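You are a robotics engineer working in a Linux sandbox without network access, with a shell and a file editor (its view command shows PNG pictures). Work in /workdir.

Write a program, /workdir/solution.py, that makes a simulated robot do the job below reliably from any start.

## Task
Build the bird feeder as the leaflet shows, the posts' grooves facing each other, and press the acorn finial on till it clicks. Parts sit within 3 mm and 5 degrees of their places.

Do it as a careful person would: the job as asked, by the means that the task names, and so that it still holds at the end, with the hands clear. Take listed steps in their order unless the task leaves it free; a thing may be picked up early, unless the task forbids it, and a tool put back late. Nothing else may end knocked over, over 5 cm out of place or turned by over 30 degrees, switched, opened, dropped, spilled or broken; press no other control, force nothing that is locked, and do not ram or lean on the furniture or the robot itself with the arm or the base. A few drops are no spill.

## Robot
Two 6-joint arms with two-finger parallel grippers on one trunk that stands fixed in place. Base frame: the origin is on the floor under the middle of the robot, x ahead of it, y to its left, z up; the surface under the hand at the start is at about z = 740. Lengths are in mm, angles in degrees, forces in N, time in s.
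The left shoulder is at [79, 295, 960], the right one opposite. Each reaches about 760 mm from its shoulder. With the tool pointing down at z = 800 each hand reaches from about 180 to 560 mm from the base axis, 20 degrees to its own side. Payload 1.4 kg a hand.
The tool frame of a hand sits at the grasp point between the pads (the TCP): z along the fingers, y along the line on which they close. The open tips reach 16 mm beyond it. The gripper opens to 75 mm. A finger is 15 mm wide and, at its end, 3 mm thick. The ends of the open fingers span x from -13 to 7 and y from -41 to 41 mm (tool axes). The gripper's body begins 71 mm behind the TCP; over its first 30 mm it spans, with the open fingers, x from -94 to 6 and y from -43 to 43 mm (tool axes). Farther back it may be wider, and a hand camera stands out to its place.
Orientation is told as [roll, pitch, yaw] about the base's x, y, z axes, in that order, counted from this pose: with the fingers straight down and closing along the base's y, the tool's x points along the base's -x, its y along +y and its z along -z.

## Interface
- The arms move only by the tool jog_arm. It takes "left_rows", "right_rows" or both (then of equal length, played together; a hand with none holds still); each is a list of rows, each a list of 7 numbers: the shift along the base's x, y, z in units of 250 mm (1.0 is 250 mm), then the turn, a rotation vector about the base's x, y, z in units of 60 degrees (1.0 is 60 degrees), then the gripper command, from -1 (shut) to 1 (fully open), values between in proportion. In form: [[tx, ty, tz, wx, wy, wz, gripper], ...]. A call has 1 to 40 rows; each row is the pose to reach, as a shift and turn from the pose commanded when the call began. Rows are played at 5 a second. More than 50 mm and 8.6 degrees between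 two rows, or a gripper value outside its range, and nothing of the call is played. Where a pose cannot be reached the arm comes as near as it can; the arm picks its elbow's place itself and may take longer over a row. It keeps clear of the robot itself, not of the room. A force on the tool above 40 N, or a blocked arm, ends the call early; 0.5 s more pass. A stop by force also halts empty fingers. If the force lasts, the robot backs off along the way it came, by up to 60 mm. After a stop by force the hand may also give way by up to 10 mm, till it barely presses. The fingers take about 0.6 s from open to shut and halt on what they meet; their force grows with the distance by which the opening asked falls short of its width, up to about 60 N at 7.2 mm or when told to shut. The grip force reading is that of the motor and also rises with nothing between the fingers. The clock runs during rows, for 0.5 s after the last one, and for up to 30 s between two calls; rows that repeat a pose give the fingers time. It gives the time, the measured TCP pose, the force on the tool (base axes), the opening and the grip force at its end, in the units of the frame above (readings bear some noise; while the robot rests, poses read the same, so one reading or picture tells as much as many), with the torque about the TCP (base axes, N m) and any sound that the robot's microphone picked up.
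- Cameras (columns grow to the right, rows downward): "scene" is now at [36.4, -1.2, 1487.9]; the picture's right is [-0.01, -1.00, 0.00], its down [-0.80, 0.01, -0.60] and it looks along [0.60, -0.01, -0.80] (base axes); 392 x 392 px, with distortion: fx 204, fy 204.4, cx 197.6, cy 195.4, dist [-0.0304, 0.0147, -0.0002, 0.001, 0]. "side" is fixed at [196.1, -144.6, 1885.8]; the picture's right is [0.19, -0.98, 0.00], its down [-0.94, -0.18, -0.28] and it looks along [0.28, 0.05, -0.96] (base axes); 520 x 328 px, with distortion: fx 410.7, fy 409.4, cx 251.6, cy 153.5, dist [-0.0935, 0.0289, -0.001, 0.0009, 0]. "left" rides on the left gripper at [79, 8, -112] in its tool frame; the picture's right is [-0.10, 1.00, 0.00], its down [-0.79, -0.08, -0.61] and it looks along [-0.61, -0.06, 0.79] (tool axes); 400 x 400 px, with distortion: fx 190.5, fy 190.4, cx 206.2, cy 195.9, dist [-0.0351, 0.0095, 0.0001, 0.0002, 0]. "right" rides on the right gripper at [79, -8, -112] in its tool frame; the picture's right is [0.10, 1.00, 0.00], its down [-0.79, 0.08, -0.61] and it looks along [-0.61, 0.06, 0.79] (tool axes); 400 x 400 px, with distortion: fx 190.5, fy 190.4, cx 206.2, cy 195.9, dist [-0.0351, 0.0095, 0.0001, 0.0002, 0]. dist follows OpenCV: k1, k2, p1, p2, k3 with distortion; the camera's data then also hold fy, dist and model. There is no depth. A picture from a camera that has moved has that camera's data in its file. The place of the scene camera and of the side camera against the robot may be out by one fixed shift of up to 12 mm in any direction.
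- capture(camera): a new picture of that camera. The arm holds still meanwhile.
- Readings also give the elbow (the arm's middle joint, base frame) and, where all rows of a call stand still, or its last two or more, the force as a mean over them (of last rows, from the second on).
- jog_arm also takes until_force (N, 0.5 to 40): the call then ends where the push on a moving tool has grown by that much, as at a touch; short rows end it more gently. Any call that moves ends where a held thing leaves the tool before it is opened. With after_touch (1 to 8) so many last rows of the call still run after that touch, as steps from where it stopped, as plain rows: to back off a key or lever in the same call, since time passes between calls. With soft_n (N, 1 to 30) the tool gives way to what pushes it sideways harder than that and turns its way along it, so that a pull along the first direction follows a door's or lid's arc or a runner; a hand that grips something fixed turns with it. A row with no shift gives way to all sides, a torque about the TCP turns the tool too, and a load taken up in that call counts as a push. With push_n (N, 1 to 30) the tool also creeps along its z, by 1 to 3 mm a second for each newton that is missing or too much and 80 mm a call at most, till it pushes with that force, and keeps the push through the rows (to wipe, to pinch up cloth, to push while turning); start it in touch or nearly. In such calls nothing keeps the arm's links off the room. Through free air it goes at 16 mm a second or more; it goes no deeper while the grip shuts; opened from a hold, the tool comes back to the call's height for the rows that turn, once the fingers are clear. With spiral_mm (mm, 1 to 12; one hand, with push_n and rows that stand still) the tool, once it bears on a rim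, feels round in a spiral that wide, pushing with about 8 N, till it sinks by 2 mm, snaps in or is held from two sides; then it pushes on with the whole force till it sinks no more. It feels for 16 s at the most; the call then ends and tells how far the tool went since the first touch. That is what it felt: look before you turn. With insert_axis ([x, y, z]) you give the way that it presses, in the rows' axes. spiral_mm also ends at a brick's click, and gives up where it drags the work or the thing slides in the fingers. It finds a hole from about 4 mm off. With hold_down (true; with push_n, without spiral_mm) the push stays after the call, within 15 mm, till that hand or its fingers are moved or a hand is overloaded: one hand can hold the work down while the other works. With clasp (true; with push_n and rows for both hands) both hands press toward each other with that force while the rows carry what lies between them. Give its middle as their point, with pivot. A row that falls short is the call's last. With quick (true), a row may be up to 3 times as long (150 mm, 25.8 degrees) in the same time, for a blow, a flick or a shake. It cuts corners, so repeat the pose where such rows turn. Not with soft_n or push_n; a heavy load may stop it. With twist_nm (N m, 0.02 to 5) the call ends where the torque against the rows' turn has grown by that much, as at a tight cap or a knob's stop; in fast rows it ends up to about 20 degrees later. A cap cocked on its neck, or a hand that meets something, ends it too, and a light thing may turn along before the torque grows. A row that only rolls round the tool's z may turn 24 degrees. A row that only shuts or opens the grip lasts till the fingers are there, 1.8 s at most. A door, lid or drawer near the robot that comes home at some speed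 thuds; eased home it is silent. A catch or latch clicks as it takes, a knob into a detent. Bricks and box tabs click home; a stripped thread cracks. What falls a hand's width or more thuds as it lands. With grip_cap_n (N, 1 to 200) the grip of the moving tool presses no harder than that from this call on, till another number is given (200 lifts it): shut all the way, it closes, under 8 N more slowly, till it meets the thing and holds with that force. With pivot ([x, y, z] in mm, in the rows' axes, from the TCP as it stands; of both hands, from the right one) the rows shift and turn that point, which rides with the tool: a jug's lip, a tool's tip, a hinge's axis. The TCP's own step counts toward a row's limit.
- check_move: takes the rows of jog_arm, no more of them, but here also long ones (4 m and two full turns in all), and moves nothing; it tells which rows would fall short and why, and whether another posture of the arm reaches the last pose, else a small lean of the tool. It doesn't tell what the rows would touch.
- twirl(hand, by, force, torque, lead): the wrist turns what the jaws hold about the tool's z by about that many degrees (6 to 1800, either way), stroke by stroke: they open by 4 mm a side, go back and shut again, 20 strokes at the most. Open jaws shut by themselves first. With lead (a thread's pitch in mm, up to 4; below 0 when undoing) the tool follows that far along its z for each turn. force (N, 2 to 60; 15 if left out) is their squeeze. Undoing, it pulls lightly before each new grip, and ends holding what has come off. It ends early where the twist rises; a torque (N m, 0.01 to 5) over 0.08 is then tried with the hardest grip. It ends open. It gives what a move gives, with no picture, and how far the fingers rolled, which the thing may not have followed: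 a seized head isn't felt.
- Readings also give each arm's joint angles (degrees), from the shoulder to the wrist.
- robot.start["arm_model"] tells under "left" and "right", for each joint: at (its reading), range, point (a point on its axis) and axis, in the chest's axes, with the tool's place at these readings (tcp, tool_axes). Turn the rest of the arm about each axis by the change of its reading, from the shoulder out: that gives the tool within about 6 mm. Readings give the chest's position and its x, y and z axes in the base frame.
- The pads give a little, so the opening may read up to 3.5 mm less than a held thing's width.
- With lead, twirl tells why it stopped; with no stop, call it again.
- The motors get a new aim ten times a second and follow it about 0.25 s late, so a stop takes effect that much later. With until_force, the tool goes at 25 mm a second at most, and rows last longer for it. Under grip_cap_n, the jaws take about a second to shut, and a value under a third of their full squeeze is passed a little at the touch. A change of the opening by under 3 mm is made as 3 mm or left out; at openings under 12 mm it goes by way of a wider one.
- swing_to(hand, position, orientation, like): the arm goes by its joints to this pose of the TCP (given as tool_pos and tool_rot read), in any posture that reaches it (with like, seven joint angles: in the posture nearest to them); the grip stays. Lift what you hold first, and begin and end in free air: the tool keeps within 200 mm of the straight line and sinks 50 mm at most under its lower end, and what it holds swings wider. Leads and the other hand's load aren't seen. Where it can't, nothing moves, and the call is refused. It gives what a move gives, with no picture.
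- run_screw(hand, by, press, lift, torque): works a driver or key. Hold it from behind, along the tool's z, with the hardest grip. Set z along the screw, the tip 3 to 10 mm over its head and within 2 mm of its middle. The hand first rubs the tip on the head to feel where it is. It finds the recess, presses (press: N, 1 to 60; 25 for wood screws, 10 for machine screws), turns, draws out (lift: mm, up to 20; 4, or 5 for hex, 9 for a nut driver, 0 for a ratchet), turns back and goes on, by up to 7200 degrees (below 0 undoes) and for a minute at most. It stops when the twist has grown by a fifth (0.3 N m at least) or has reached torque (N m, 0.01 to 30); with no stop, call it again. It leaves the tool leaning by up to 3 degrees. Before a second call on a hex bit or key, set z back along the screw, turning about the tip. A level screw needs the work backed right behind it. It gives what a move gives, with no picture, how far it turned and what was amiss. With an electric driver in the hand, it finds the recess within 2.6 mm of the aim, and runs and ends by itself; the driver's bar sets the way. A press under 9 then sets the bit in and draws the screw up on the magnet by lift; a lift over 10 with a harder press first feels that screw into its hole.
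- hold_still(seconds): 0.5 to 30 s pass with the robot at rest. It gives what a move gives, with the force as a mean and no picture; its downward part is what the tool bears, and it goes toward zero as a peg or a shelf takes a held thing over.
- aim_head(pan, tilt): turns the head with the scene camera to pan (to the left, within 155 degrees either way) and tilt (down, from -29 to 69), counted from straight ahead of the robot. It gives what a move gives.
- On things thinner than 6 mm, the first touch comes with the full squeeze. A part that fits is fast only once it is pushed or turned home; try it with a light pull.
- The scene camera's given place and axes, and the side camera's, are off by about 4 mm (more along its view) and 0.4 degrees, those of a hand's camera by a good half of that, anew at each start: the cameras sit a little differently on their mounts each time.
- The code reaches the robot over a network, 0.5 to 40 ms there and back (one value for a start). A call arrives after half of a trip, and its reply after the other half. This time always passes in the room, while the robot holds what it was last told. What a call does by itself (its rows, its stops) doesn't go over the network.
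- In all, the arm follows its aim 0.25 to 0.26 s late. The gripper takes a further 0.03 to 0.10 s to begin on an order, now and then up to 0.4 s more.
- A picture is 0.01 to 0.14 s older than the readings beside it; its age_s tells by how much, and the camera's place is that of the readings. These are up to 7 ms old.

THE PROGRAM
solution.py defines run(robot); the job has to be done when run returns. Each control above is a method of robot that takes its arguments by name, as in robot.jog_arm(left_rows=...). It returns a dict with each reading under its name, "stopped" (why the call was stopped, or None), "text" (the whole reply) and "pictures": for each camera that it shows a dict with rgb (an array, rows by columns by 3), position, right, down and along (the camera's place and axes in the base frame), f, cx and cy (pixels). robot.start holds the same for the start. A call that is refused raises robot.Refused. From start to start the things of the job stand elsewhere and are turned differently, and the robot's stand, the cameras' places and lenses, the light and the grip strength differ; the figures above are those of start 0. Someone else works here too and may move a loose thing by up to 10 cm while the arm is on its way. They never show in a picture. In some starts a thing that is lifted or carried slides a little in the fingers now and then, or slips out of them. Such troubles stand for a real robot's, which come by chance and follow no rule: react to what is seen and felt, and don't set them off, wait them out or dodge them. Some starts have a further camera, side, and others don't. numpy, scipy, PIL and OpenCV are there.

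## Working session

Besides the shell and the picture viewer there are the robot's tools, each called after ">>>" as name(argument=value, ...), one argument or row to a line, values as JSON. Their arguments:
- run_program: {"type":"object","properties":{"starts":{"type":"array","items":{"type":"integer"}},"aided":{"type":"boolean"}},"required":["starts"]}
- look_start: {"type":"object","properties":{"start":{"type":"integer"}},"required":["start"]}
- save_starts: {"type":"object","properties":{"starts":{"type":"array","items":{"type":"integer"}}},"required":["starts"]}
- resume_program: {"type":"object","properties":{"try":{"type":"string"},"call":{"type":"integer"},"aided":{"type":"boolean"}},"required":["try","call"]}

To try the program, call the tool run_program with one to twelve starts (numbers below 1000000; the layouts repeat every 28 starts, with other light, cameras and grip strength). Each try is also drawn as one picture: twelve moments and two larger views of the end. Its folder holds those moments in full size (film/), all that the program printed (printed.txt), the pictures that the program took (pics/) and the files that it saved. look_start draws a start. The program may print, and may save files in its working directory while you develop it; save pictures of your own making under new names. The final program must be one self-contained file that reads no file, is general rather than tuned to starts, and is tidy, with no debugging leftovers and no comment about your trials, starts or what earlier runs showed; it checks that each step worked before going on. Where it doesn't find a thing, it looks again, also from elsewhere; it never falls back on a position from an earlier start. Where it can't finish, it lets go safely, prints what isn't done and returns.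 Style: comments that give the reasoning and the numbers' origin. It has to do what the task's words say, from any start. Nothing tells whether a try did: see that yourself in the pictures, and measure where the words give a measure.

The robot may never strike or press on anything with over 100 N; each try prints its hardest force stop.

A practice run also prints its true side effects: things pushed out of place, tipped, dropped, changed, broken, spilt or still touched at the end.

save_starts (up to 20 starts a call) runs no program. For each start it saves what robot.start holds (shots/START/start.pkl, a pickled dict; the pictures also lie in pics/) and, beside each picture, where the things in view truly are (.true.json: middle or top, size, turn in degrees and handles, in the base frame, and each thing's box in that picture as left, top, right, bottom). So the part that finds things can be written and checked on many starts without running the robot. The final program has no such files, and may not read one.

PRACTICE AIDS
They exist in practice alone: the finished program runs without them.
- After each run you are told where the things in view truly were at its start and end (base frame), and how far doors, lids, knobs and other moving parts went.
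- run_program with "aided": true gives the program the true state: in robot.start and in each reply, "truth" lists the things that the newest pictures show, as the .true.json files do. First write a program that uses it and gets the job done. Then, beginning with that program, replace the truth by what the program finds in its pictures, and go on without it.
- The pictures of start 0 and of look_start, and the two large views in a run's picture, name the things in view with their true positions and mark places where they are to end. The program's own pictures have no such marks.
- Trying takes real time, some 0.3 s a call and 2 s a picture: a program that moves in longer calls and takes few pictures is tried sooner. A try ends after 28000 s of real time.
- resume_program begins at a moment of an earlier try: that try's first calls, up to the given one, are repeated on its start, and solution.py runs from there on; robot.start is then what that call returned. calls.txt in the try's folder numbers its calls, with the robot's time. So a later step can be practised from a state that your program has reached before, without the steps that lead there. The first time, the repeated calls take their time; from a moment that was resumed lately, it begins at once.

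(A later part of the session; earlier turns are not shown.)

```bash
cd /workdir && cat src/60_scene.py
```

```text
# ---------------------------------------------------------------------------
# The scene: all things, and how pictures find and follow them.
# ---------------------------------------------------------------------------

ON_TABLE = np.array([1.0, 1.0, 0.0, 0.0, 0.0, 1.0])
# Symmetry about z in degrees (0: round).
SYMMETRY = {"base": 90, "frame": 90, "roof": 90, "post": 360, "wall": 180, "pane": 180,
            "cone": 0, "cupola": 0, "acorn": 0, "post rack": 180, "panel rack": 360}
# How far a part can shift and lean in a hole or slot, about its foot.
PLAY = {"post": (0.3, 0.3, 0.1, 0.5, 0.5, 0.8), "wall": (0.8, 0.4, 0.1, 1.5, 0.2, 0.5),
        "pane": (0.8, 0.4, 0.1, 1.5, 0.2, 0.5), "cone": (0.4, 0.4, 0.2, 0.3, 0.3, 0.0),
        "frame": (0.5, 0.5, 0.2, 0.2, 0.2, 0.5), "roof": (0.6, 0.6, 0.3, 0.3, 0.3, 0.8),
        "cupola": (0.4, 0.4, 0.3, 0.6, 0.6, 0.0), "acorn": (0.3, 0.3, 0.5, 1.0, 1.0, 0.0)}
# The middle of the part of a hand's picture that the fingers leave free, in the tool's axes.
SIGHT_LINE = np.array([-0.26, 0.0, 0.966])
LYING_ACORN = shift(z=11.5) @ turn("y", -88) @ shift(z=-18)
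LYING = {"acorn": LYING_ACORN, "post": shift(z=12) @ turn("y", -90) @ shift(z=-TENON - POST_BODY / 2)}


def attitudes(kind):
    """The ways in which a thing may rest on the table."""
    if kind == "leaflet":
        return [turn("z", yaw) for yaw in range(-40, 41, 10)]
    if kind in LYING:
        return [turn("z", yaw) @ LYING[kind] for yaw in range(0, 360, 20 if kind == "acorn" else 10)]
    return [turn("z", -yaw) for yaw in range(0, SYMMETRY[kind] or 1, 10)]


class View:
    """A picture with the camera that took it. It is good until that camera moves."""

    def __init__(self, picture, camera):
        self.picture, self.camera = picture, camera
        self.seen = {}


class Scene:
    def __init__(self, robot):
        self.robot, self.filter, self.rng = robot, Filter(), np.random.default_rng(0)
        self.left, self.right = self.arms = Arm(self, "left", 1), Arm(self, "right", -1)
        self.head, self.head_grey = Node(self.filter, None, np.eye(4), np.zeros(6)), None
        kinds = ["leaflet", "base", "panel rack", "post rack", "roof", "frame", "cupola", "cone", "acorn"]
        self.loose = [Thing(self.filter, kind) for kind in kinds]
        (self.leaflet, self.base, self.panel_rack, self.post_rack,
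         self.roof, self.frame, self.cupola, self.cone, self.acorn) = self.loose
        self.posts = [Thing(self.filter, "post") for _ in RACK_SLOTS]
        self.panels = [Thing(self.filter, kind) for kind in PANELS]
        self.post_holes = [Seat(self.post_rack, shift(x, 0, 10), TENON) for x in RACK_SLOTS]
        slots = [Seat(self.panel_rack, shift(x, 0, 8) @ turn("z", 90), 20.0) for x in RACK_SLOTS]
        for part, seat in zip(self.posts + self.panels, self.post_holes + slots):
            part.seat = seat
            part.put(seat.parent, seat.local, PLAY[part.kind])
        self.things = self.loose + self.posts + self.panels
        self.table_top, self.clicked = None, False

    def take(self, reply):
        self.clicked |= any(sound in str(reply.get("heard")) for sound in ("snap", "click"))
        for arm in self.arms:
            arm.note(read_pose(reply, arm.name))
            arm.gap, arm.force = reply[arm.name + "_finger_gap"], np.array(reply[arm.name + "_ft_force"])

    def note_table(self, view):
        """Outline the table's top, from its blue in a picture by the head."""
        blue = cv2.erode((view.picture.match("table") > 0.5).astype(np.uint8), np.ones((3, 3), np.uint8))
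        patches = cv2.findContours(blue, cv2.RETR_EXTERNAL, cv2.CHAIN_APPROX_SIMPLE)[0]
        largest = max(map(cv2.contourArea, patches), default=0)
        if largest < 0.02 * blue.size:
            raise Trouble("the table is not to be seen")
        pixels = np.vstack([patch for patch in patches if cv2.contourArea(patch) > 0.15 * largest])
        eye, rays = view.camera.pose[:3, 3], view.picture.rays(pixels) @ view.camera.pose[:3, :3].T
        self.table_top = cv2.convexHull((eye + rays * (TABLE - eye[2]) / rays[:, 2:])[:, :2].astype(np.float32))

    def inland(self, points):
        """How far these points all are from the table's edge; under 0 if one is beyond it."""
        return min(cv2.pointPolygonTest(self.table_top, (float(x), float(y)), True) for x, y, *_ in points)

    def riders(self, thing):
        return [other for other in self.things if other.rides_on(thing)]

    def obstacles(self, arm=None, without=(), extra=()):
        """All that this arm has to keep clear of; without an arm, all but the arms."""
        members, balls = self.arms[arm is self.left].body() if arm else ([], [])
        members += [(thing.shape, thing.pose) for thing in self.things
                    if thing.found and thing not in without and not (arm and thing is arm.load)]
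        return Cluster([*members, *extra], balls)

    def blockers(self, camera, without, absent=None):
        """What may hide something from a camera: shapes, each with a swell in mm, and balls."""
        bodies = [(thing.shape, thing.pose, 0.3) for thing in self.things if thing.found and thing not in without]
        balls = []
        for arm in self.arms:
            members, links = arm.body()
            if arm is absent:
                continue
            if camera is arm.camera:
                bodies += [(shape, pose, 1.5) for shape, pose in members if shape is not HAND_CAMERA]
            else:
                bodies += [(shape, pose, 3.0) for shape, pose in members]
                balls += list(links)
        return bodies, balls

    def look(self, arm=None):
        """A new picture from a hand, or from the head."""
        name = arm.name if arm else "scene"
        shot = self.robot.capture(camera=name)["pictures"][name]
        if arm:
            picture = Picture(shot, arm.grey)
            arm.grey = picture.grey
            return View(picture, arm.camera)
        picture = Picture(shot, self.head_grey)
        if self.head_grey is None or np.abs(difference(picture.reported, self.head_reported)).max() > 0.5:
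            self.head.put(None, picture.reported, [8.0, 8.0, 9.0, 0.5, 0.5, 0.5])
        self.head_grey, self.head_reported = picture.grey, picture.reported
        return View(picture, self.head)

    def sight(self, view, thing, slack=None, frame=None, riders=()):
        """Fit a thing's edges. Slack widens the doubt along a frame's axes."""
        pivot = shift(*thing.middle)
        slopes = thing.slopes_against(view.camera, pivot)
        spread = self.filter.spread(slopes)
        if slack is not None:
            root = np.linalg.solve(twists(pivot), twists(pivot if frame is None else frame)) * slack
            spread = spread + root @ root.T
        group = [thing, *riders]
        members = [(member.shape, member.pose) for member in group]
        sighting = Sighting(view.picture, view.camera.pose, members, *self.blockers(view.camera, group),
                            pivot[:3, 3], spread, self.rng)
        sighting.slopes = slopes
        return sighting

    def believe(self, view, thing, sighting):
        self.filter.learn(sighting.slopes, sighting.information, sighting.evidence)
        view.seen[thing], thing.missed = sighting, 0
        if thing.kind == "post" and not thing.fitted and view.camera is not self.head:
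            self.note_grooves(view, thing)

    def size_in(self, view, thing):
        """Radius in px of a thing that is at least partly in the picture, else 0."""
        local = carry(inverse(view.camera.pose) @ thing.pose, thing.shape.corners)
        share = (view.picture.contains(view.picture.project(local)) & (local[:, 2] > 20)).mean()
        return math.sqrt(share) * thing.shape.radius * view.picture.focal[0] / np.linalg.norm(local.mean(0))

    def study(self, view, but=()):
        """Learn from the things that are where they should be, the large ones first, as they fix the camera."""
        sizes = {thing: self.size_in(view, thing) for thing in self.things
                 if thing.found and thing not in (self.leaflet, *but, *view.seen)}
        for thing in sorted(sizes, key=lambda thing: -sizes[thing] / (1 + 2 * (thing.parent is not None))):
            if sizes[thing] > 9:
                sighting = self.sight(view, thing)
                if sighting.good:
                    self.believe(view, thing, sighting)
                elif sighting.expected > 150 and sighting.edge_share < 0.35 and sighting.colour_share < 0.5:
                    thing.missed += 1
        if self.panel_rack in view.seen and all(panel.parent is self.panel_rack for panel in self.panels):
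            self.note_tints(view)

    def taken(self, view, without):
        """The pixels that belong to other things and to the arms."""
        taken, to_camera = np.zeros(view.picture.size[::-1], np.float32), inverse(view.camera.pose)
        bodies, balls = self.blockers(view.camera, without)
        hulls = [carry(pose, hull) for shape, pose, _ in bodies if shape.colour != "glass" for hull in shape.hulls]
        hulls += [ball[:3] + np.vstack([square(ball[3], -ball[3]), square(ball[3], ball[3])]) for ball in balls]
        for hull in hulls:
            local = carry(to_camera, hull)
            if local[:, 2].min() > 20:
                cv2.fillConvexPoly(taken, cv2.convexHull(view.picture.project(local).round().astype(np.int32)), 1)
        return taken

    def find(self, view, thing, ways=None, centre=None, reach=None, level=TABLE):
        """Search a picture for a thing on the table, everywhere or within reach of a centre."""
        riders = self.riders(thing)
        members = [(member.shape, inverse(thing.pose) @ member.pose) for member in (thing, *riders)]
        pitch = 70 if view.camera is self.head else 45
        if centre is None:
            places = itertools.product(range(170, 1050, pitch), range(-700, 701, pitch), [level])
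        else:
            steps = pitch * np.arange(-(reach // pitch) - 1, reach // pitch + 2)
            places = [(centre[0] + x, centre[1] + y, level) for x in steps for y in steps
                      if math.hypot(x, y) < reach + pitch * 0.6]
        search = Search(view.picture, view.camera.pose, members, pitch, self.taken(view, (thing, *riders)))
        ranked = search.ranked(places, ways or attitudes(thing.kind))
        slack = ON_TABLE * (6, 6, 0, 0, 0, 8) * (2 if view.camera is self.head else 1)
        tried, best = [], (0.3, None, None)
        for score, pose in ranked:
            if score < max(0.2, 0.7 * ranked[0][0]) or len(tried) == 6:
                break
            if any(np.linalg.norm(difference(pose, other) / (15, 15, 15, 25, 25, 25)) < 1 for other in tried):
                continue
            tried.append(pose)
            was = thing.parent, thing.local
            thing.parent, thing.local = None, pose
            sighting = self.sight(view, thing, slack, riders=riders)
            thing.parent, thing.local = was
            merit = score * (0.3 + sighting.edge_share) * (0.3 + sighting.colour_share)
            if merit > best[0] and sighting.edge_share > 0.45:
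                best = merit, pose, sighting
        thing.merit, pose, sighting = best
        if sighting is None:
            return False
        thing.put(None, pose, slack + (0, 0, 0.1, 0.05, 0.05, 0), shift(*carry(pose, thing.shape.centre)))
        self.believe(view, thing, sighting)
        if view.camera is self.head:
            thing.loosen(ON_TABLE * (2, 2, 0, 0, 0, 60 / thing.shape.radius), shift(*thing.middle))
        for member in (thing, *riders):
            member.found, view.seen[member] = True, sighting
        return True

    def sample(self, view, thing, image, points):
        """An image's values at points of a thing; nan where they are hidden."""
        points, eye = carry(thing.pose, points), view.camera.pose
        bodies, balls = self.blockers(view.camera, [thing])
        local = carry(inverse(eye), points)
        pixels = view.picture.project(local)
        shown = (unhidden(eye[:3, 3], points, bodies + [(thing.shape, thing.pose, -0.35)], balls)
                 & view.picture.contains(pixels) & (local[:, 2] > 20))
        return np.where(shown, Picture.read(image, pixels[None])[0], np.nan)

    def note_grooves(self, view, post):
        """Add to the evidence for a groove in the post's +x, +y, -x and -y faces.

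        A groove is darker than its flanks by 0.5 or more in log light, wood grain by 0.2 at most.
        """
        top = TENON + POST_BODY
        shade = np.log(view.picture.light.mean(2) + 0.004)
        to_camera = inverse(view.camera.pose) @ post.pose
        for k, middle in itertools.product(range(4), (np.linspace((12, 0, 30), (12, 0, top - 5), 10),
                                                      np.linspace((8.5, 0, top), (11, 0, top), 3))):
            lines = [carry(turn("z", 90 * k), middle + (0, y, 0)) for y in (-7.3, -1, 1, 7.3)]
            left, near, far, right = (self.sample(view, post, shade, line) for line in lines)
            dark = np.minimum(left, right) - np.minimum(near, far)
            one, other = (view.picture.project(carry(to_camera, line)) for line in lines[::3])
            along = one[-1] - one[0]
            width = np.abs((other - one) @ (along[1], -along[0])) / np.linalg.norm(along) * 5.2 / 14.6
            post.grooves[k] += np.nansum((np.clip(dark, 0, 0.7) - 0.35) * np.clip(width - 1.2, 0, 2))
        pairs = post.grooves + np.roll(post.grooves, -1)
        k = int(pairs.argmax())
        if k:
            post.rename_axes(turn("z", 90 * k))
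            post.grooves = np.roll(post.grooves, -k)

    def note_tints(self, view):
        """Tell the walls from the panes, which take 0.15 or more of log red out of what lies behind them."""
        for panel in self.panels:
            eye = carry(inverse(panel.pose), view.camera.pose[:3, 3])
            if abs(eye[1]) > 0.15 * np.linalg.norm(eye):
                points = [(x, math.copysign(2, eye[1]), z) for x in (-28, 0, 28) for z in (45, 65, 85)]
                red = self.sample(view, panel, view.picture.chroma[..., 0], points)
                panel.tints += list(red[np.isfinite(red)])
        self.panels.sort(key=lambda panel: -np.median(panel.tints or 0.04))
        for panel, kind in zip(self.panels, PANELS):
            panel.kind = kind

    def confirm(self, view, thing, slack, frame=None):
        """Is the thing, with what stands on it, within slack of its place? None if too little of it would show."""
        riders = self.riders(thing)
        tight = self.sight(view, thing, riders=riders)
        # Deep shade may spoil the colours, but so many edges do not lie right by chance.
        if tight.edge_share < 0.85 or tight.length < 40 or tight.surprise > 45:
            wide = self.sight(view, thing, np.array(slack, float), frame, riders=riders)
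            if wide.good and (not tight.good or wide.score > 1.12 * tight.score + 6):
                thing.loosen(slack, frame)
                self.believe(view, thing, wide)
                return True
            if not tight.good:
                return False if tight.expected > 70 and tight.edge_share < 0.8 else None
        if not riders:
            self.believe(view, thing, tight)
        return True

    def vantage(self, arm, point, distance, probes, unlike=(), hidden=(), margin=35.0):
        """Readings at which a hand's camera sees the probe points, from a direction unlike those given."""
        choices = []
        for azimuth, tilt, far in itertools.product(range(-180, 180, 20), range(-15, 80, 15), (1.0, 1.25, 1.6, 2.1)):
            pose = turn("z", azimuth) @ turn("y", -tilt) @ TOOL_DOWN
            pose[:3, 3] = point - pose[:3, :3] @ (arm.mount[:3, 3] + far * distance * SIGHT_LINE)
            read = arm.solve(pose, 6)
            if read is not None:
                way = pose[:3, :3] @ SIGHT_LINE
                cost = (np.abs(read - arm.read).max() / 150 + 1.5 * (far - 1) + abs(tilt - 30) / 100
                        + sum(3 * (way @ other) ** 2 for other in unlike))
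                choices.append((cost, len(choices), read, pose))
        moving, obstacles = arm.laden(), self.obstacles(arm)
        bodies, balls = self.blockers(arm.camera, hidden, arm)
        best = math.inf, None
        for cost, _, read, pose in sorted(choices):
            if cost > best[0]:
                break
            cost += 4 * (1 - unhidden(carry(pose, arm.mount[:3, 3]), probes, bodies, balls).mean())
            if cost < best[0] and arm.clearance(read, moving, obstacles, margin) >= margin:
                best = cost, read
        return best[1]
```

```bash
cd /workdir && cat src/80_fitting.py src/85_skills.py
```

```text
# ---------------------------------------------------------------------------
# Leading a held part into its seat.
#
# The joints stick and slip, so a part lands 1 to 3 mm from its aim, and the
# seats leave it 0.5 to 1.5 mm. But the wrist is soft (some 0.15 N per mm),
# so it is safe to aim a few mm through a wall and let that guide the part;
# and the readings tell to 0.5 mm whether it has sunk in. The forces stay
# under 1 N sideways, as about 2 N would slide the base.
# ---------------------------------------------------------------------------

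SUNK = 3.0   # mm under the mouth: more than a part that stands on the rim can seem to be


class Fitting:
    def __init__(self, arm, seat):
        self.arm, self.part, self.seat = arm, arm.load, seat

    def tool(self, height, aside=(0, 0), lean=(0, 0), corner=(0, 0), yaw=0.0):
        """The hand's pose with a corner of the part's foot so high over the mouth, leaning about that corner."""
        leaning = nudge(np.array([0, 0, 0, -lean[1], lean[0], yaw]), (*corner, 0))
        return self.seat.pose @ shift(*aside, self.seat.depth + height) @ leaning @ inverse(self.part.local)

    def height(self, corner=(0, 0)):
        return carry(inverse(self.seat.pose) @ self.part.pose, (*corner, 0))[2] - self.seat.depth

    def stroke(self, legs, corner=(0, 0)):
        """Legs are (pose, force in the seat's axes, rows). Tells whether the corner ended in the seat."""
        axes = self.seat.pose[:3, :3]
        if not self.arm.stroke([(pose, axes @ force, rows) for pose, force, rows in legs],
                               carry(self.part.local, (*corner, 0))):
            raise Trouble(f"the {self.part.kind} met something")
        return self.height(corner) < -SUNK

    def ease(self, pose):
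        """How well the arm can take this pose: the higher the better, under 0 not at all."""
        arm = self.arm
        read = arm.solve(pose)
        if read is None:
            return -1.0
        gap = arm.clearance(read, bare_hand(None), arm.scene.obstacles(arm), 25.0)
        return min(joint_room(read), gap - 4, 15.0)

    def choose(self, poses):
        """A corner whose poses the arm takes with ease; by chance, so that a retry differs."""
        ways = np.array(CORNERS)
        eases = np.array([min(map(self.ease, poses(way))) for way in ways])
        return ways[(eases * self.arm.scene.rng.uniform(0.6, 1, len(ways))).argmax()]

    def touch(self, pose_at, corner):
        """Set a corner down from straight above, till the readings show it at the mouth."""
        self.arm.settle(pose_at(5), carry(self.part.local, (*corner, 0)), (2.0, 2.0, 4.0))
        for depth in (2.0, 3.0, 5.0):
            self.stroke([(pose_at(-depth), NO_FORCE, 3)], corner)
            if self.height(corner) < 0.3:
                break

    def peck(self, aside):
        """Straight down onto a pin, whose chamfer centres the part."""
        return self.stroke([(self.tool(6, aside), NO_FORCE, 4), (self.tool(-7, aside), NO_FORCE, 5),
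                            (self.tool(-7, aside), -0.5 * UP, 1)])

    def corner_first(self, aside, half, lean):
        """Dip one corner of a square plug well inside the hole, slide it into the hole's corner, and stand it up."""
        def pose(way, height, outward, angle=lean):
            return self.tool(height, aside + way * outward, way * angle, way * half)

        way = self.choose(lambda way: [pose(way, 5, -3.5), pose(way, -3.5, 2.5)])
        self.touch(lambda height: pose(way, height, -3.5), way * half)
        push = np.array([*(0.45 * way), -0.5])
        self.stroke([(pose(way, -3, -3.5), -0.5 * UP, 1), (pose(way, -3.5, 2), push, 5),
                     (pose(way, -5, 1.5, 0), push, 6), (pose(way, -8, 1, 0), -0.7 * UP, 3)], way * half)
        return self.height(-way * half) < -SUNK

    def between_posts(self, aside):
        """Lead a panel into both grooves from the side.

        A post leans by up to 6 mm at the lightest touch, so it cannot guide a corner from above. But
        one that an edge holds aside falls upright as soon as that edge is swept past its groove.
        """
        def pose(way, height, outward, across=0.0, lean=12):
            return self.tool(height, aside + way * (outward, across), (way[0] * lean, 0), way * (PANEL_HALF, 0))

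        way = self.choose(lambda way: [pose(way, 6, -6.5), pose(way, -11, 7.5, 0, 0)])
        corner = way * (PANEL_HALF, 0)
        # The panel is 4.3 mm longer at each end than the gap; this lean keeps its other end over the pin.
        self.arm.settle(pose(way, 6, -6.5), carry(self.part.local, (*corner, 0)), (1.7, 2.5, 4.0))
        if not any(self.stroke([(pose(way, -depth, -6.5), NO_FORCE, 4)], corner) for depth in (5, 6, 8)):
            return False
        sweep = [(pose(way, -8, -2, across), NO_FORCE, rows) for across, rows in ((0, 3), (3.5, 3), (-3.5, 6), (0, 3))]
        # Pushing that post aside makes room for the other end.
        if not self.stroke([*sweep, (pose(way, -9, 7.5, 0, 10), NO_FORCE, 4), (pose(way, -11, 7.5, 0, 0), NO_FORCE, 6)], -corner):
            return False
        self.sweep(12, way * (1, 3.5))
        return True

    def sweep(self, depth, aside):
        along, across = aside
        self.stroke([(self.tool(-depth, (along, y)), NO_FORCE, rows)
                     for y, rows in ((0, 4), (across, 3), (-across, 6), (across / 2, 5), (0, 2))])

    def enter(self, aside):
        """One try at getting the part's foot into the seat, aimed so many mm aside."""
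        if self.part.kind == "post":
            return self.corner_first(aside, 7, 7)
        if self.part.kind == "roof":
            return self.corner_first(aside, 37, 2.5)
        return self.between_posts(aside) if self.part.kind in PANELS else self.peck(aside)

    def lower(self):
        """Down to the bottom of the seat with a light push, and a wiggle if it binds. Tells whether it got there."""
        home = self.tool(-self.seat.depth)
        for way in CORNERS:
            rows = int((self.height() + self.seat.depth) / 7) + 2
            self.stroke([(home, NO_FORCE, rows), (home, -1.5 * UP, 2)])
            short = self.height() + self.seat.depth
            if short < 1.8 or (self.part.kind in PANELS and short < 5):
                return True
            if self.part.kind in PANELS:
                # An edge that has missed its groove wedges 9 mm or more over the floor.
                self.stroke([(self.tool(-20), NO_FORCE, 12)])
                self.sweep(14, np.multiply(way, (1, 5)))
            else:
                self.stroke([(self.tool(-self.seat.depth, way), -3 * UP, 3), (home, -3 * UP, 2)])
        return self.height() + self.seat.depth < 4


# ---------------------------------------------------------------------------
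# Skills: find things, pick a part up, seat it, press it, drag the base.
# ---------------------------------------------------------------------------

SLIDE = np.array([4.0, 0.2, 4.0, 0.4, 5.0, 0.4])   # how a part may have slid between the pads, in the tool's axes
BUMP = ON_TABLE * 5                                # how a touch may have moved a thing on the table
MISFIT = np.array([2.0, 2.0, 5.0, 3.0, 3.0, 3.0])  # how a part may sit that has not gone home
MOVED = 140.0                                      # someone may move a thing by 100 mm


class Worker:
    def __init__(self, robot):
        self.robot, self.scene = robot, Scene(robot)
        self.shunned = []   # the (arm, grip) of each pick that failed

    def other(self, arm):
        return self.scene.arms[arm is self.scene.left]

    def park(self, arm):
        """Beside the table, where the arm hides nothing from the head."""
        read = joint_angles(arm.side, shift(210, 510 * arm.side, 1010) @ turn("z", 55 * arm.side) @ TOOL_DOWN)
        if np.abs(read - arm.read).max() > 6:
            arm.travel(read)

    def rise(self, arm):
        """Straight up, as the way to the side may no longer be free."""
        for up in (110, 70, 40):
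            if arm.pose[2, 3] < TABLE + 280 - up and arm.solve(shift(z=up) @ arm.pose) is not None:
                arm.line(shift(z=up) @ arm.pose, 25)
                break

    def nearest_arms(self, point):
        return sorted(self.scene.arms, key=lambda arm: (arm.load is not None, -arm.side * point[1]))

    def view_of(self, arm, point, probes, distance, **options):
        """A picture of a place, taken by this hand; None if it can't get there."""
        scene = self.scene
        self.park(self.other(arm))
        read = scene.vantage(arm, point, distance, probes, **options)
        if read is None:
            return None
        arm.travel(read)
        return scene.look(arm)

    def close_views(self, thing, distance=220, arms=None, margin=35.0):
        """Pictures of a thing, each from another side."""
        directions = []
        for arm in 2 * list(arms or self.nearest_arms(thing.middle)):
            view = self.view_of(arm, thing.middle, carry(thing.pose, thing.shape.corners), distance, margin=margin,
                                unlike=directions, hidden=[thing, *self.scene.riders(thing)])
            if view:
                directions.append(arm.pose[:3, :3] @ SIGHT_LINE)
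                yield view

    def wide_views(self, centre):
        """Pictures to search in: the head's, then the hands' from over a place, and from all over the table."""
        scene = self.scene
        for arm in scene.arms:
            self.park(arm)
        yield scene.look()
        spots = [(x, y, TABLE) for y in (0, -300, 300) for x in (380, 620)]
        for spot in np.array(spots if centre is None else [centre, *spots]):
            for arm in self.nearest_arms(spot):
                view = self.view_of(arm, spot, spot + square(60, 15), 340, margin=70.0)
                if view:
                    yield view

    def survey(self):
        scene = self.scene
        view = next(self.wide_views(None))
        scene.note_table(view)
        for thing in scene.loose:
            scene.find(view, thing)
        # Large things first and from high up: the hands are not yet where they seem to be.
        for arm, things in ((scene.right, (scene.frame, scene.base)), (scene.left, (scene.panel_rack, scene.base))):
            for thing in things:
                for view in itertools.islice(self.close_views(thing, 330, [arm], 60.0), int(thing.found)):
                    scene.study(view)
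        for thing in scene.loose:
            if not thing.found and thing is not scene.leaflet:
                self.relocate(thing)

    def relocate(self, thing):
        """Search for a thing on the table, and make sure of it from close by."""
        scene = self.scene
        centre, ways = thing.middle if thing.found else None, attitudes(thing.kind)
        if thing.found and scene.riders(thing):
            ways = [turn("z", heading(thing.pose) + yaw) for yaw in (0, 10, -10, 20, -20, 30, -30, 40, -40)]
        places = []
        for view in self.wide_views(centre):
            scene.study(view, but=[thing, *scene.riders(thing)])
            if thing.found and scene.find(view, thing, ways, centre, MOVED) or scene.find(view, thing, ways):
                if self.examine(thing, ways) or any(math.dist(thing.middle, place) < 10 for place in places):
                    return
                places.append(thing.middle)
        raise Trouble(f"the {thing.kind} is not to be found")

    def examine(self, thing, ways):
        """Find a thing anew from close by; the head sees too little of how it is turned."""
        scene = self.scene
        for view in itertools.islice(self.close_views(thing, 140 + thing.shape.radius), 2):
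            scene.study(view, but=[thing, *scene.riders(thing)])
            if scene.find(view, thing, ways, thing.middle, 20):
                return True
        return False

    def regard(self, view, thing, slack):
        """Learn from a picture, and tell whether the thing is in its place (None: it does not show)."""
        scene, root = self.scene, thing.root
        if root is not thing and scene.confirm(view, root, BUMP, shift(*root.middle)) is False:
            raise Missing(root)
        scene.study(view, but=[thing, *scene.riders(thing)])
        return scene.confirm(view, thing, slack, shift(*thing.middle))

    def grasp(self, arm, part, grip):
        """Close the fingers on a part, with two looks on the way."""
        scene = self.scene
        self.park(self.other(arm))
        arm.opening = grip.opening
        if np.linalg.norm(part.doubt(arm.tool, shift(*part.middle))[:3]) > 3:
            for view in itertools.islice(self.close_views(part, arms=[arm]), 1):
                if self.regard(view, part, BUMP) is False:
                    raise Missing(part)

        def hand(back):
            return shift(z=-1.5 * grip.low) @ part.pose @ grip.pose @ shift(z=-back)

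        read = arm.solve(hand(BACK_OFF))
        if read is None:
            raise Trouble(f"the {part.kind} is out of reach")
        arm.travel(read)
        for back, within in ((18, 3.0), (0, (2.2, 2.2, 1.6 if grip.low else 2.2))):
            if self.regard(scene.look(arm), part, 0.6 * BUMP) is False:
                raise Missing(part)
            arm.settle(hand(back), grip.point, within)
        arm.set_opening(0)
        # The pads give by about 1.5 mm.
        if abs(arm.gap + 1.5 - grip.width) > min(3.5 if grip.true else 8.0, grip.width / 2):
            self.let_go(arm, grip)
            raise Missing(part)

    def let_go(self, arm, grip):
        arm.load = None
        arm.set_opening(grip.opening)
        arm.line(arm.pose @ shift(z=-BACK_OFF))

    def pick(self, arm, part, grip):
        self.shunned.append((arm, grip))
        self.grasp(arm, part, grip)
        self.shunned.pop()
        pads, depth = arm.pose @ shift(*grip.point), part.seat.depth if part.seat else 0.0
        part.haunts = [Seat(part.parent, part.local, depth)] if depth else []
        arm.load, arm.grip, part.seat = part, grip, None
        # The pads centre the part and square it up; along them it stays where it was.
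        part.hang_on(arm.tool)
        part.loosen((0.4, 2.0, 0.4, 2.0, 0.7, 2.0), pads)
        if grip.true:
            part.pin(arm.tool, arm.pose @ inverse(grip.pose), (FREE, 0.3, FREE, 0.6, FREE, 0.6), pads)
        arm.line(shift(z=depth + HOVER) @ arm.pose, 8)

    def watch(self, arm, seat, view):
        """Learn from a picture of the held part and its seat. Tells whether both were seen."""
        scene, part = self.scene, arm.load
        root = seat.parent and seat.parent.root
        there = not root or scene.confirm(view, root, BUMP, shift(*root.middle))
        if there is False:
            raise Missing(root)
        scene.study(view, but=[part])
        pads = arm.pose @ shift(*arm.grip.point)
        return bool(there and (scene.confirm(view, part, SLIDE, pads) or scene.confirm(view, part, 2.5 * SLIDE, pads)))

    def second_look(self, arm, seat):
        """Let the other hand look at part and seat from the side."""
        scene, other, part = self.scene, self.other(arm), arm.load
        probes = np.vstack([carry(part.pose, part.shape.corners), carry(seat.pose, part.shape.corners)])
        unlike = [(arm.pose[:3, :3] @ SIGHT_LINE)]
        for _ in range(2):
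            read = scene.vantage(other, part.pose[:3, 3], 240, probes, unlike, [part], 45)
            if read is None:
                break
            other.travel(read)
            if self.watch(arm, seat, scene.look(other)):
                break
            unlike.append(other.pose[:3, :3] @ SIGHT_LINE)

    def seat(self, arm, seat):
        scene, part, fitting = self.scene, arm.load, Fitting(arm, seat)
        self.park(self.other(arm))
        read = arm.solve(fitting.tool(HOVER))
        if read is None:
            raise Trouble(f"the {part.kind}'s place is out of reach")
        arm.travel(read)
        part.haunts = [seat] * bool(seat.depth) + part.haunts[-1:]
        seen = self.watch(arm, seat, scene.look(arm))
        for attempt in range(12 if seat.depth else 0):
            if attempt % 3 == 0:
                if attempt:
                    arm.line(fitting.tool(HOVER))
                # The hand that holds it sees a panel only edge on, and the acorn too small to tell how far off it is.
                if (attempt or not seen or part.kind in (*PANELS, "acorn")
                        or part.doubt(seat.parent, part.pose)[:3].max() > 1.2):
                    self.second_look(arm, seat)
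                arm.settle(fitting.tool(14), part.local[:3, 3], 3.5)
                self.watch(arm, seat, scene.look(arm))
            if fitting.enter(scene.rng.normal(0, min(attempt // 2, 3) * 0.4, 2)):
                break
        else:
            if seat.depth:
                arm.line(fitting.tool(HOVER))
                raise Trouble(f"the {part.kind} does not go in")
        if not fitting.lower():
            arm.line(fitting.tool(HOVER), 8)
            raise Trouble(f"the {part.kind} does not go home")
        part.seat = seat
        part.put(seat.parent, seat.local, PLAY[part.kind] if seat.depth else 0.6 * BUMP)
        self.let_go(arm, arm.grip)
        self.verify(arm, part)

    def verify(self, arm, part):
        """See that a part that was let go is still there."""
        scene, other = self.scene, self.other(arm)
        views = (scene.look(eyes) for eyes in ([other] if part.kind in PANELS else [arm]))
        for view in itertools.chain(views, itertools.islice(self.close_views(part, arms=[arm]), 2)):
            if self.regard(view, part, MISFIT):
                return
        raise Missing(part)

    def sits_in(self, part, seat):
        """Look whether a part is in this seat, or nearly."""
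        part.put(seat.parent, seat.local, PLAY[part.kind])
        part.seat = seat
        return any(self.regard(view, part, 2 * MISFIT) for view in itertools.islice(self.close_views(part), 2))

    def recover(self, thing):
        """Find a thing that is not where it should be."""
        for arm in self.scene.arms:
            if arm.load is thing:
                thing.hang_on(None)
                arm.load = None
                arm.set_opening(arm.grip.opening)
            self.rise(arm)
        last = thing.pose
        if not thing.haunts and thing.seat and thing.seat.depth:
            thing.haunts = [thing.seat]
        if any(self.sits_in(thing, seat) for seat in thing.haunts):
            return
        if thing.haunts or thing.seat:
            thing.put(None, last, np.zeros(6))
        if thing.kind in PANELS:
            # A panel that lies flat is wider than the fingers open.
            raise Trouble(f"a {thing.kind} is in none of the slots that it could be in")
        thing.seat, thing.grooves = None, np.zeros(4)
        self.relocate(thing)

    def press(self, part):
        """Take the standing part anew, as steeply as an arm can, and push it down till it clicks."""
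        scene = self.scene
        if scene.clicked:
            return
        planner = Planner(scene, part, self.shunned)
        _, arm, grip, _ = planner.carry(planner.origin, [planner.origin])
        if arm is None:
            raise Trouble(f"no hand can press the {part.kind}")
        self.shunned.append((arm, grip))
        self.grasp(arm, part, grip)
        pose = arm.pose
        # Such catches take 25 N at most, and the joints' friction eats a few more.
        for force in (12, 20, 27, 33):
            arm.stroke([(pose, -force * UP, 6), (pose, -force * UP, 3)], grip.point)
            arm.stroke([(pose, NO_FORCE, 3)], grip.point)
            if scene.clicked:
                break
        self.let_go(arm, grip)
        if not scene.clicked:
            raise Trouble(f"the {part.kind} does not click")
        self.verify(arm, part)

    def drag(self, arm, thing, grip, seat):
        """Slide a thing over the table, against a friction of about half its weight."""
        friction = 0.45 * sum(WEIGHTS[member.kind] for member in (thing, *self.scene.riders(thing)))
        self.grasp(arm, thing, grip)
        start, held = thing.pose, inverse(thing.pose) @ arm.pose
        way = (seat.pose - start)[:3, 3]
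        for _ in range(3):
            pull, rows = friction * way / max(np.linalg.norm(way), 15), int(np.linalg.norm(way) / 6) + 8
            arm.stroke([(seat.pose @ held, pull, rows), (seat.pose @ held, NO_FORCE, 2)], grip.point)
            way = (seat.pose - arm.pose @ inverse(held))[:3, 3] * (1, 1, 0)
            if np.linalg.norm(way) < 10:
                break
        end = arm.pose @ inverse(held)
        thing.put(None, shift(*end[:2, 3], TABLE) @ turn("z", heading(end)), BUMP)
        self.let_go(arm, grip)
        self.verify(arm, thing)
```

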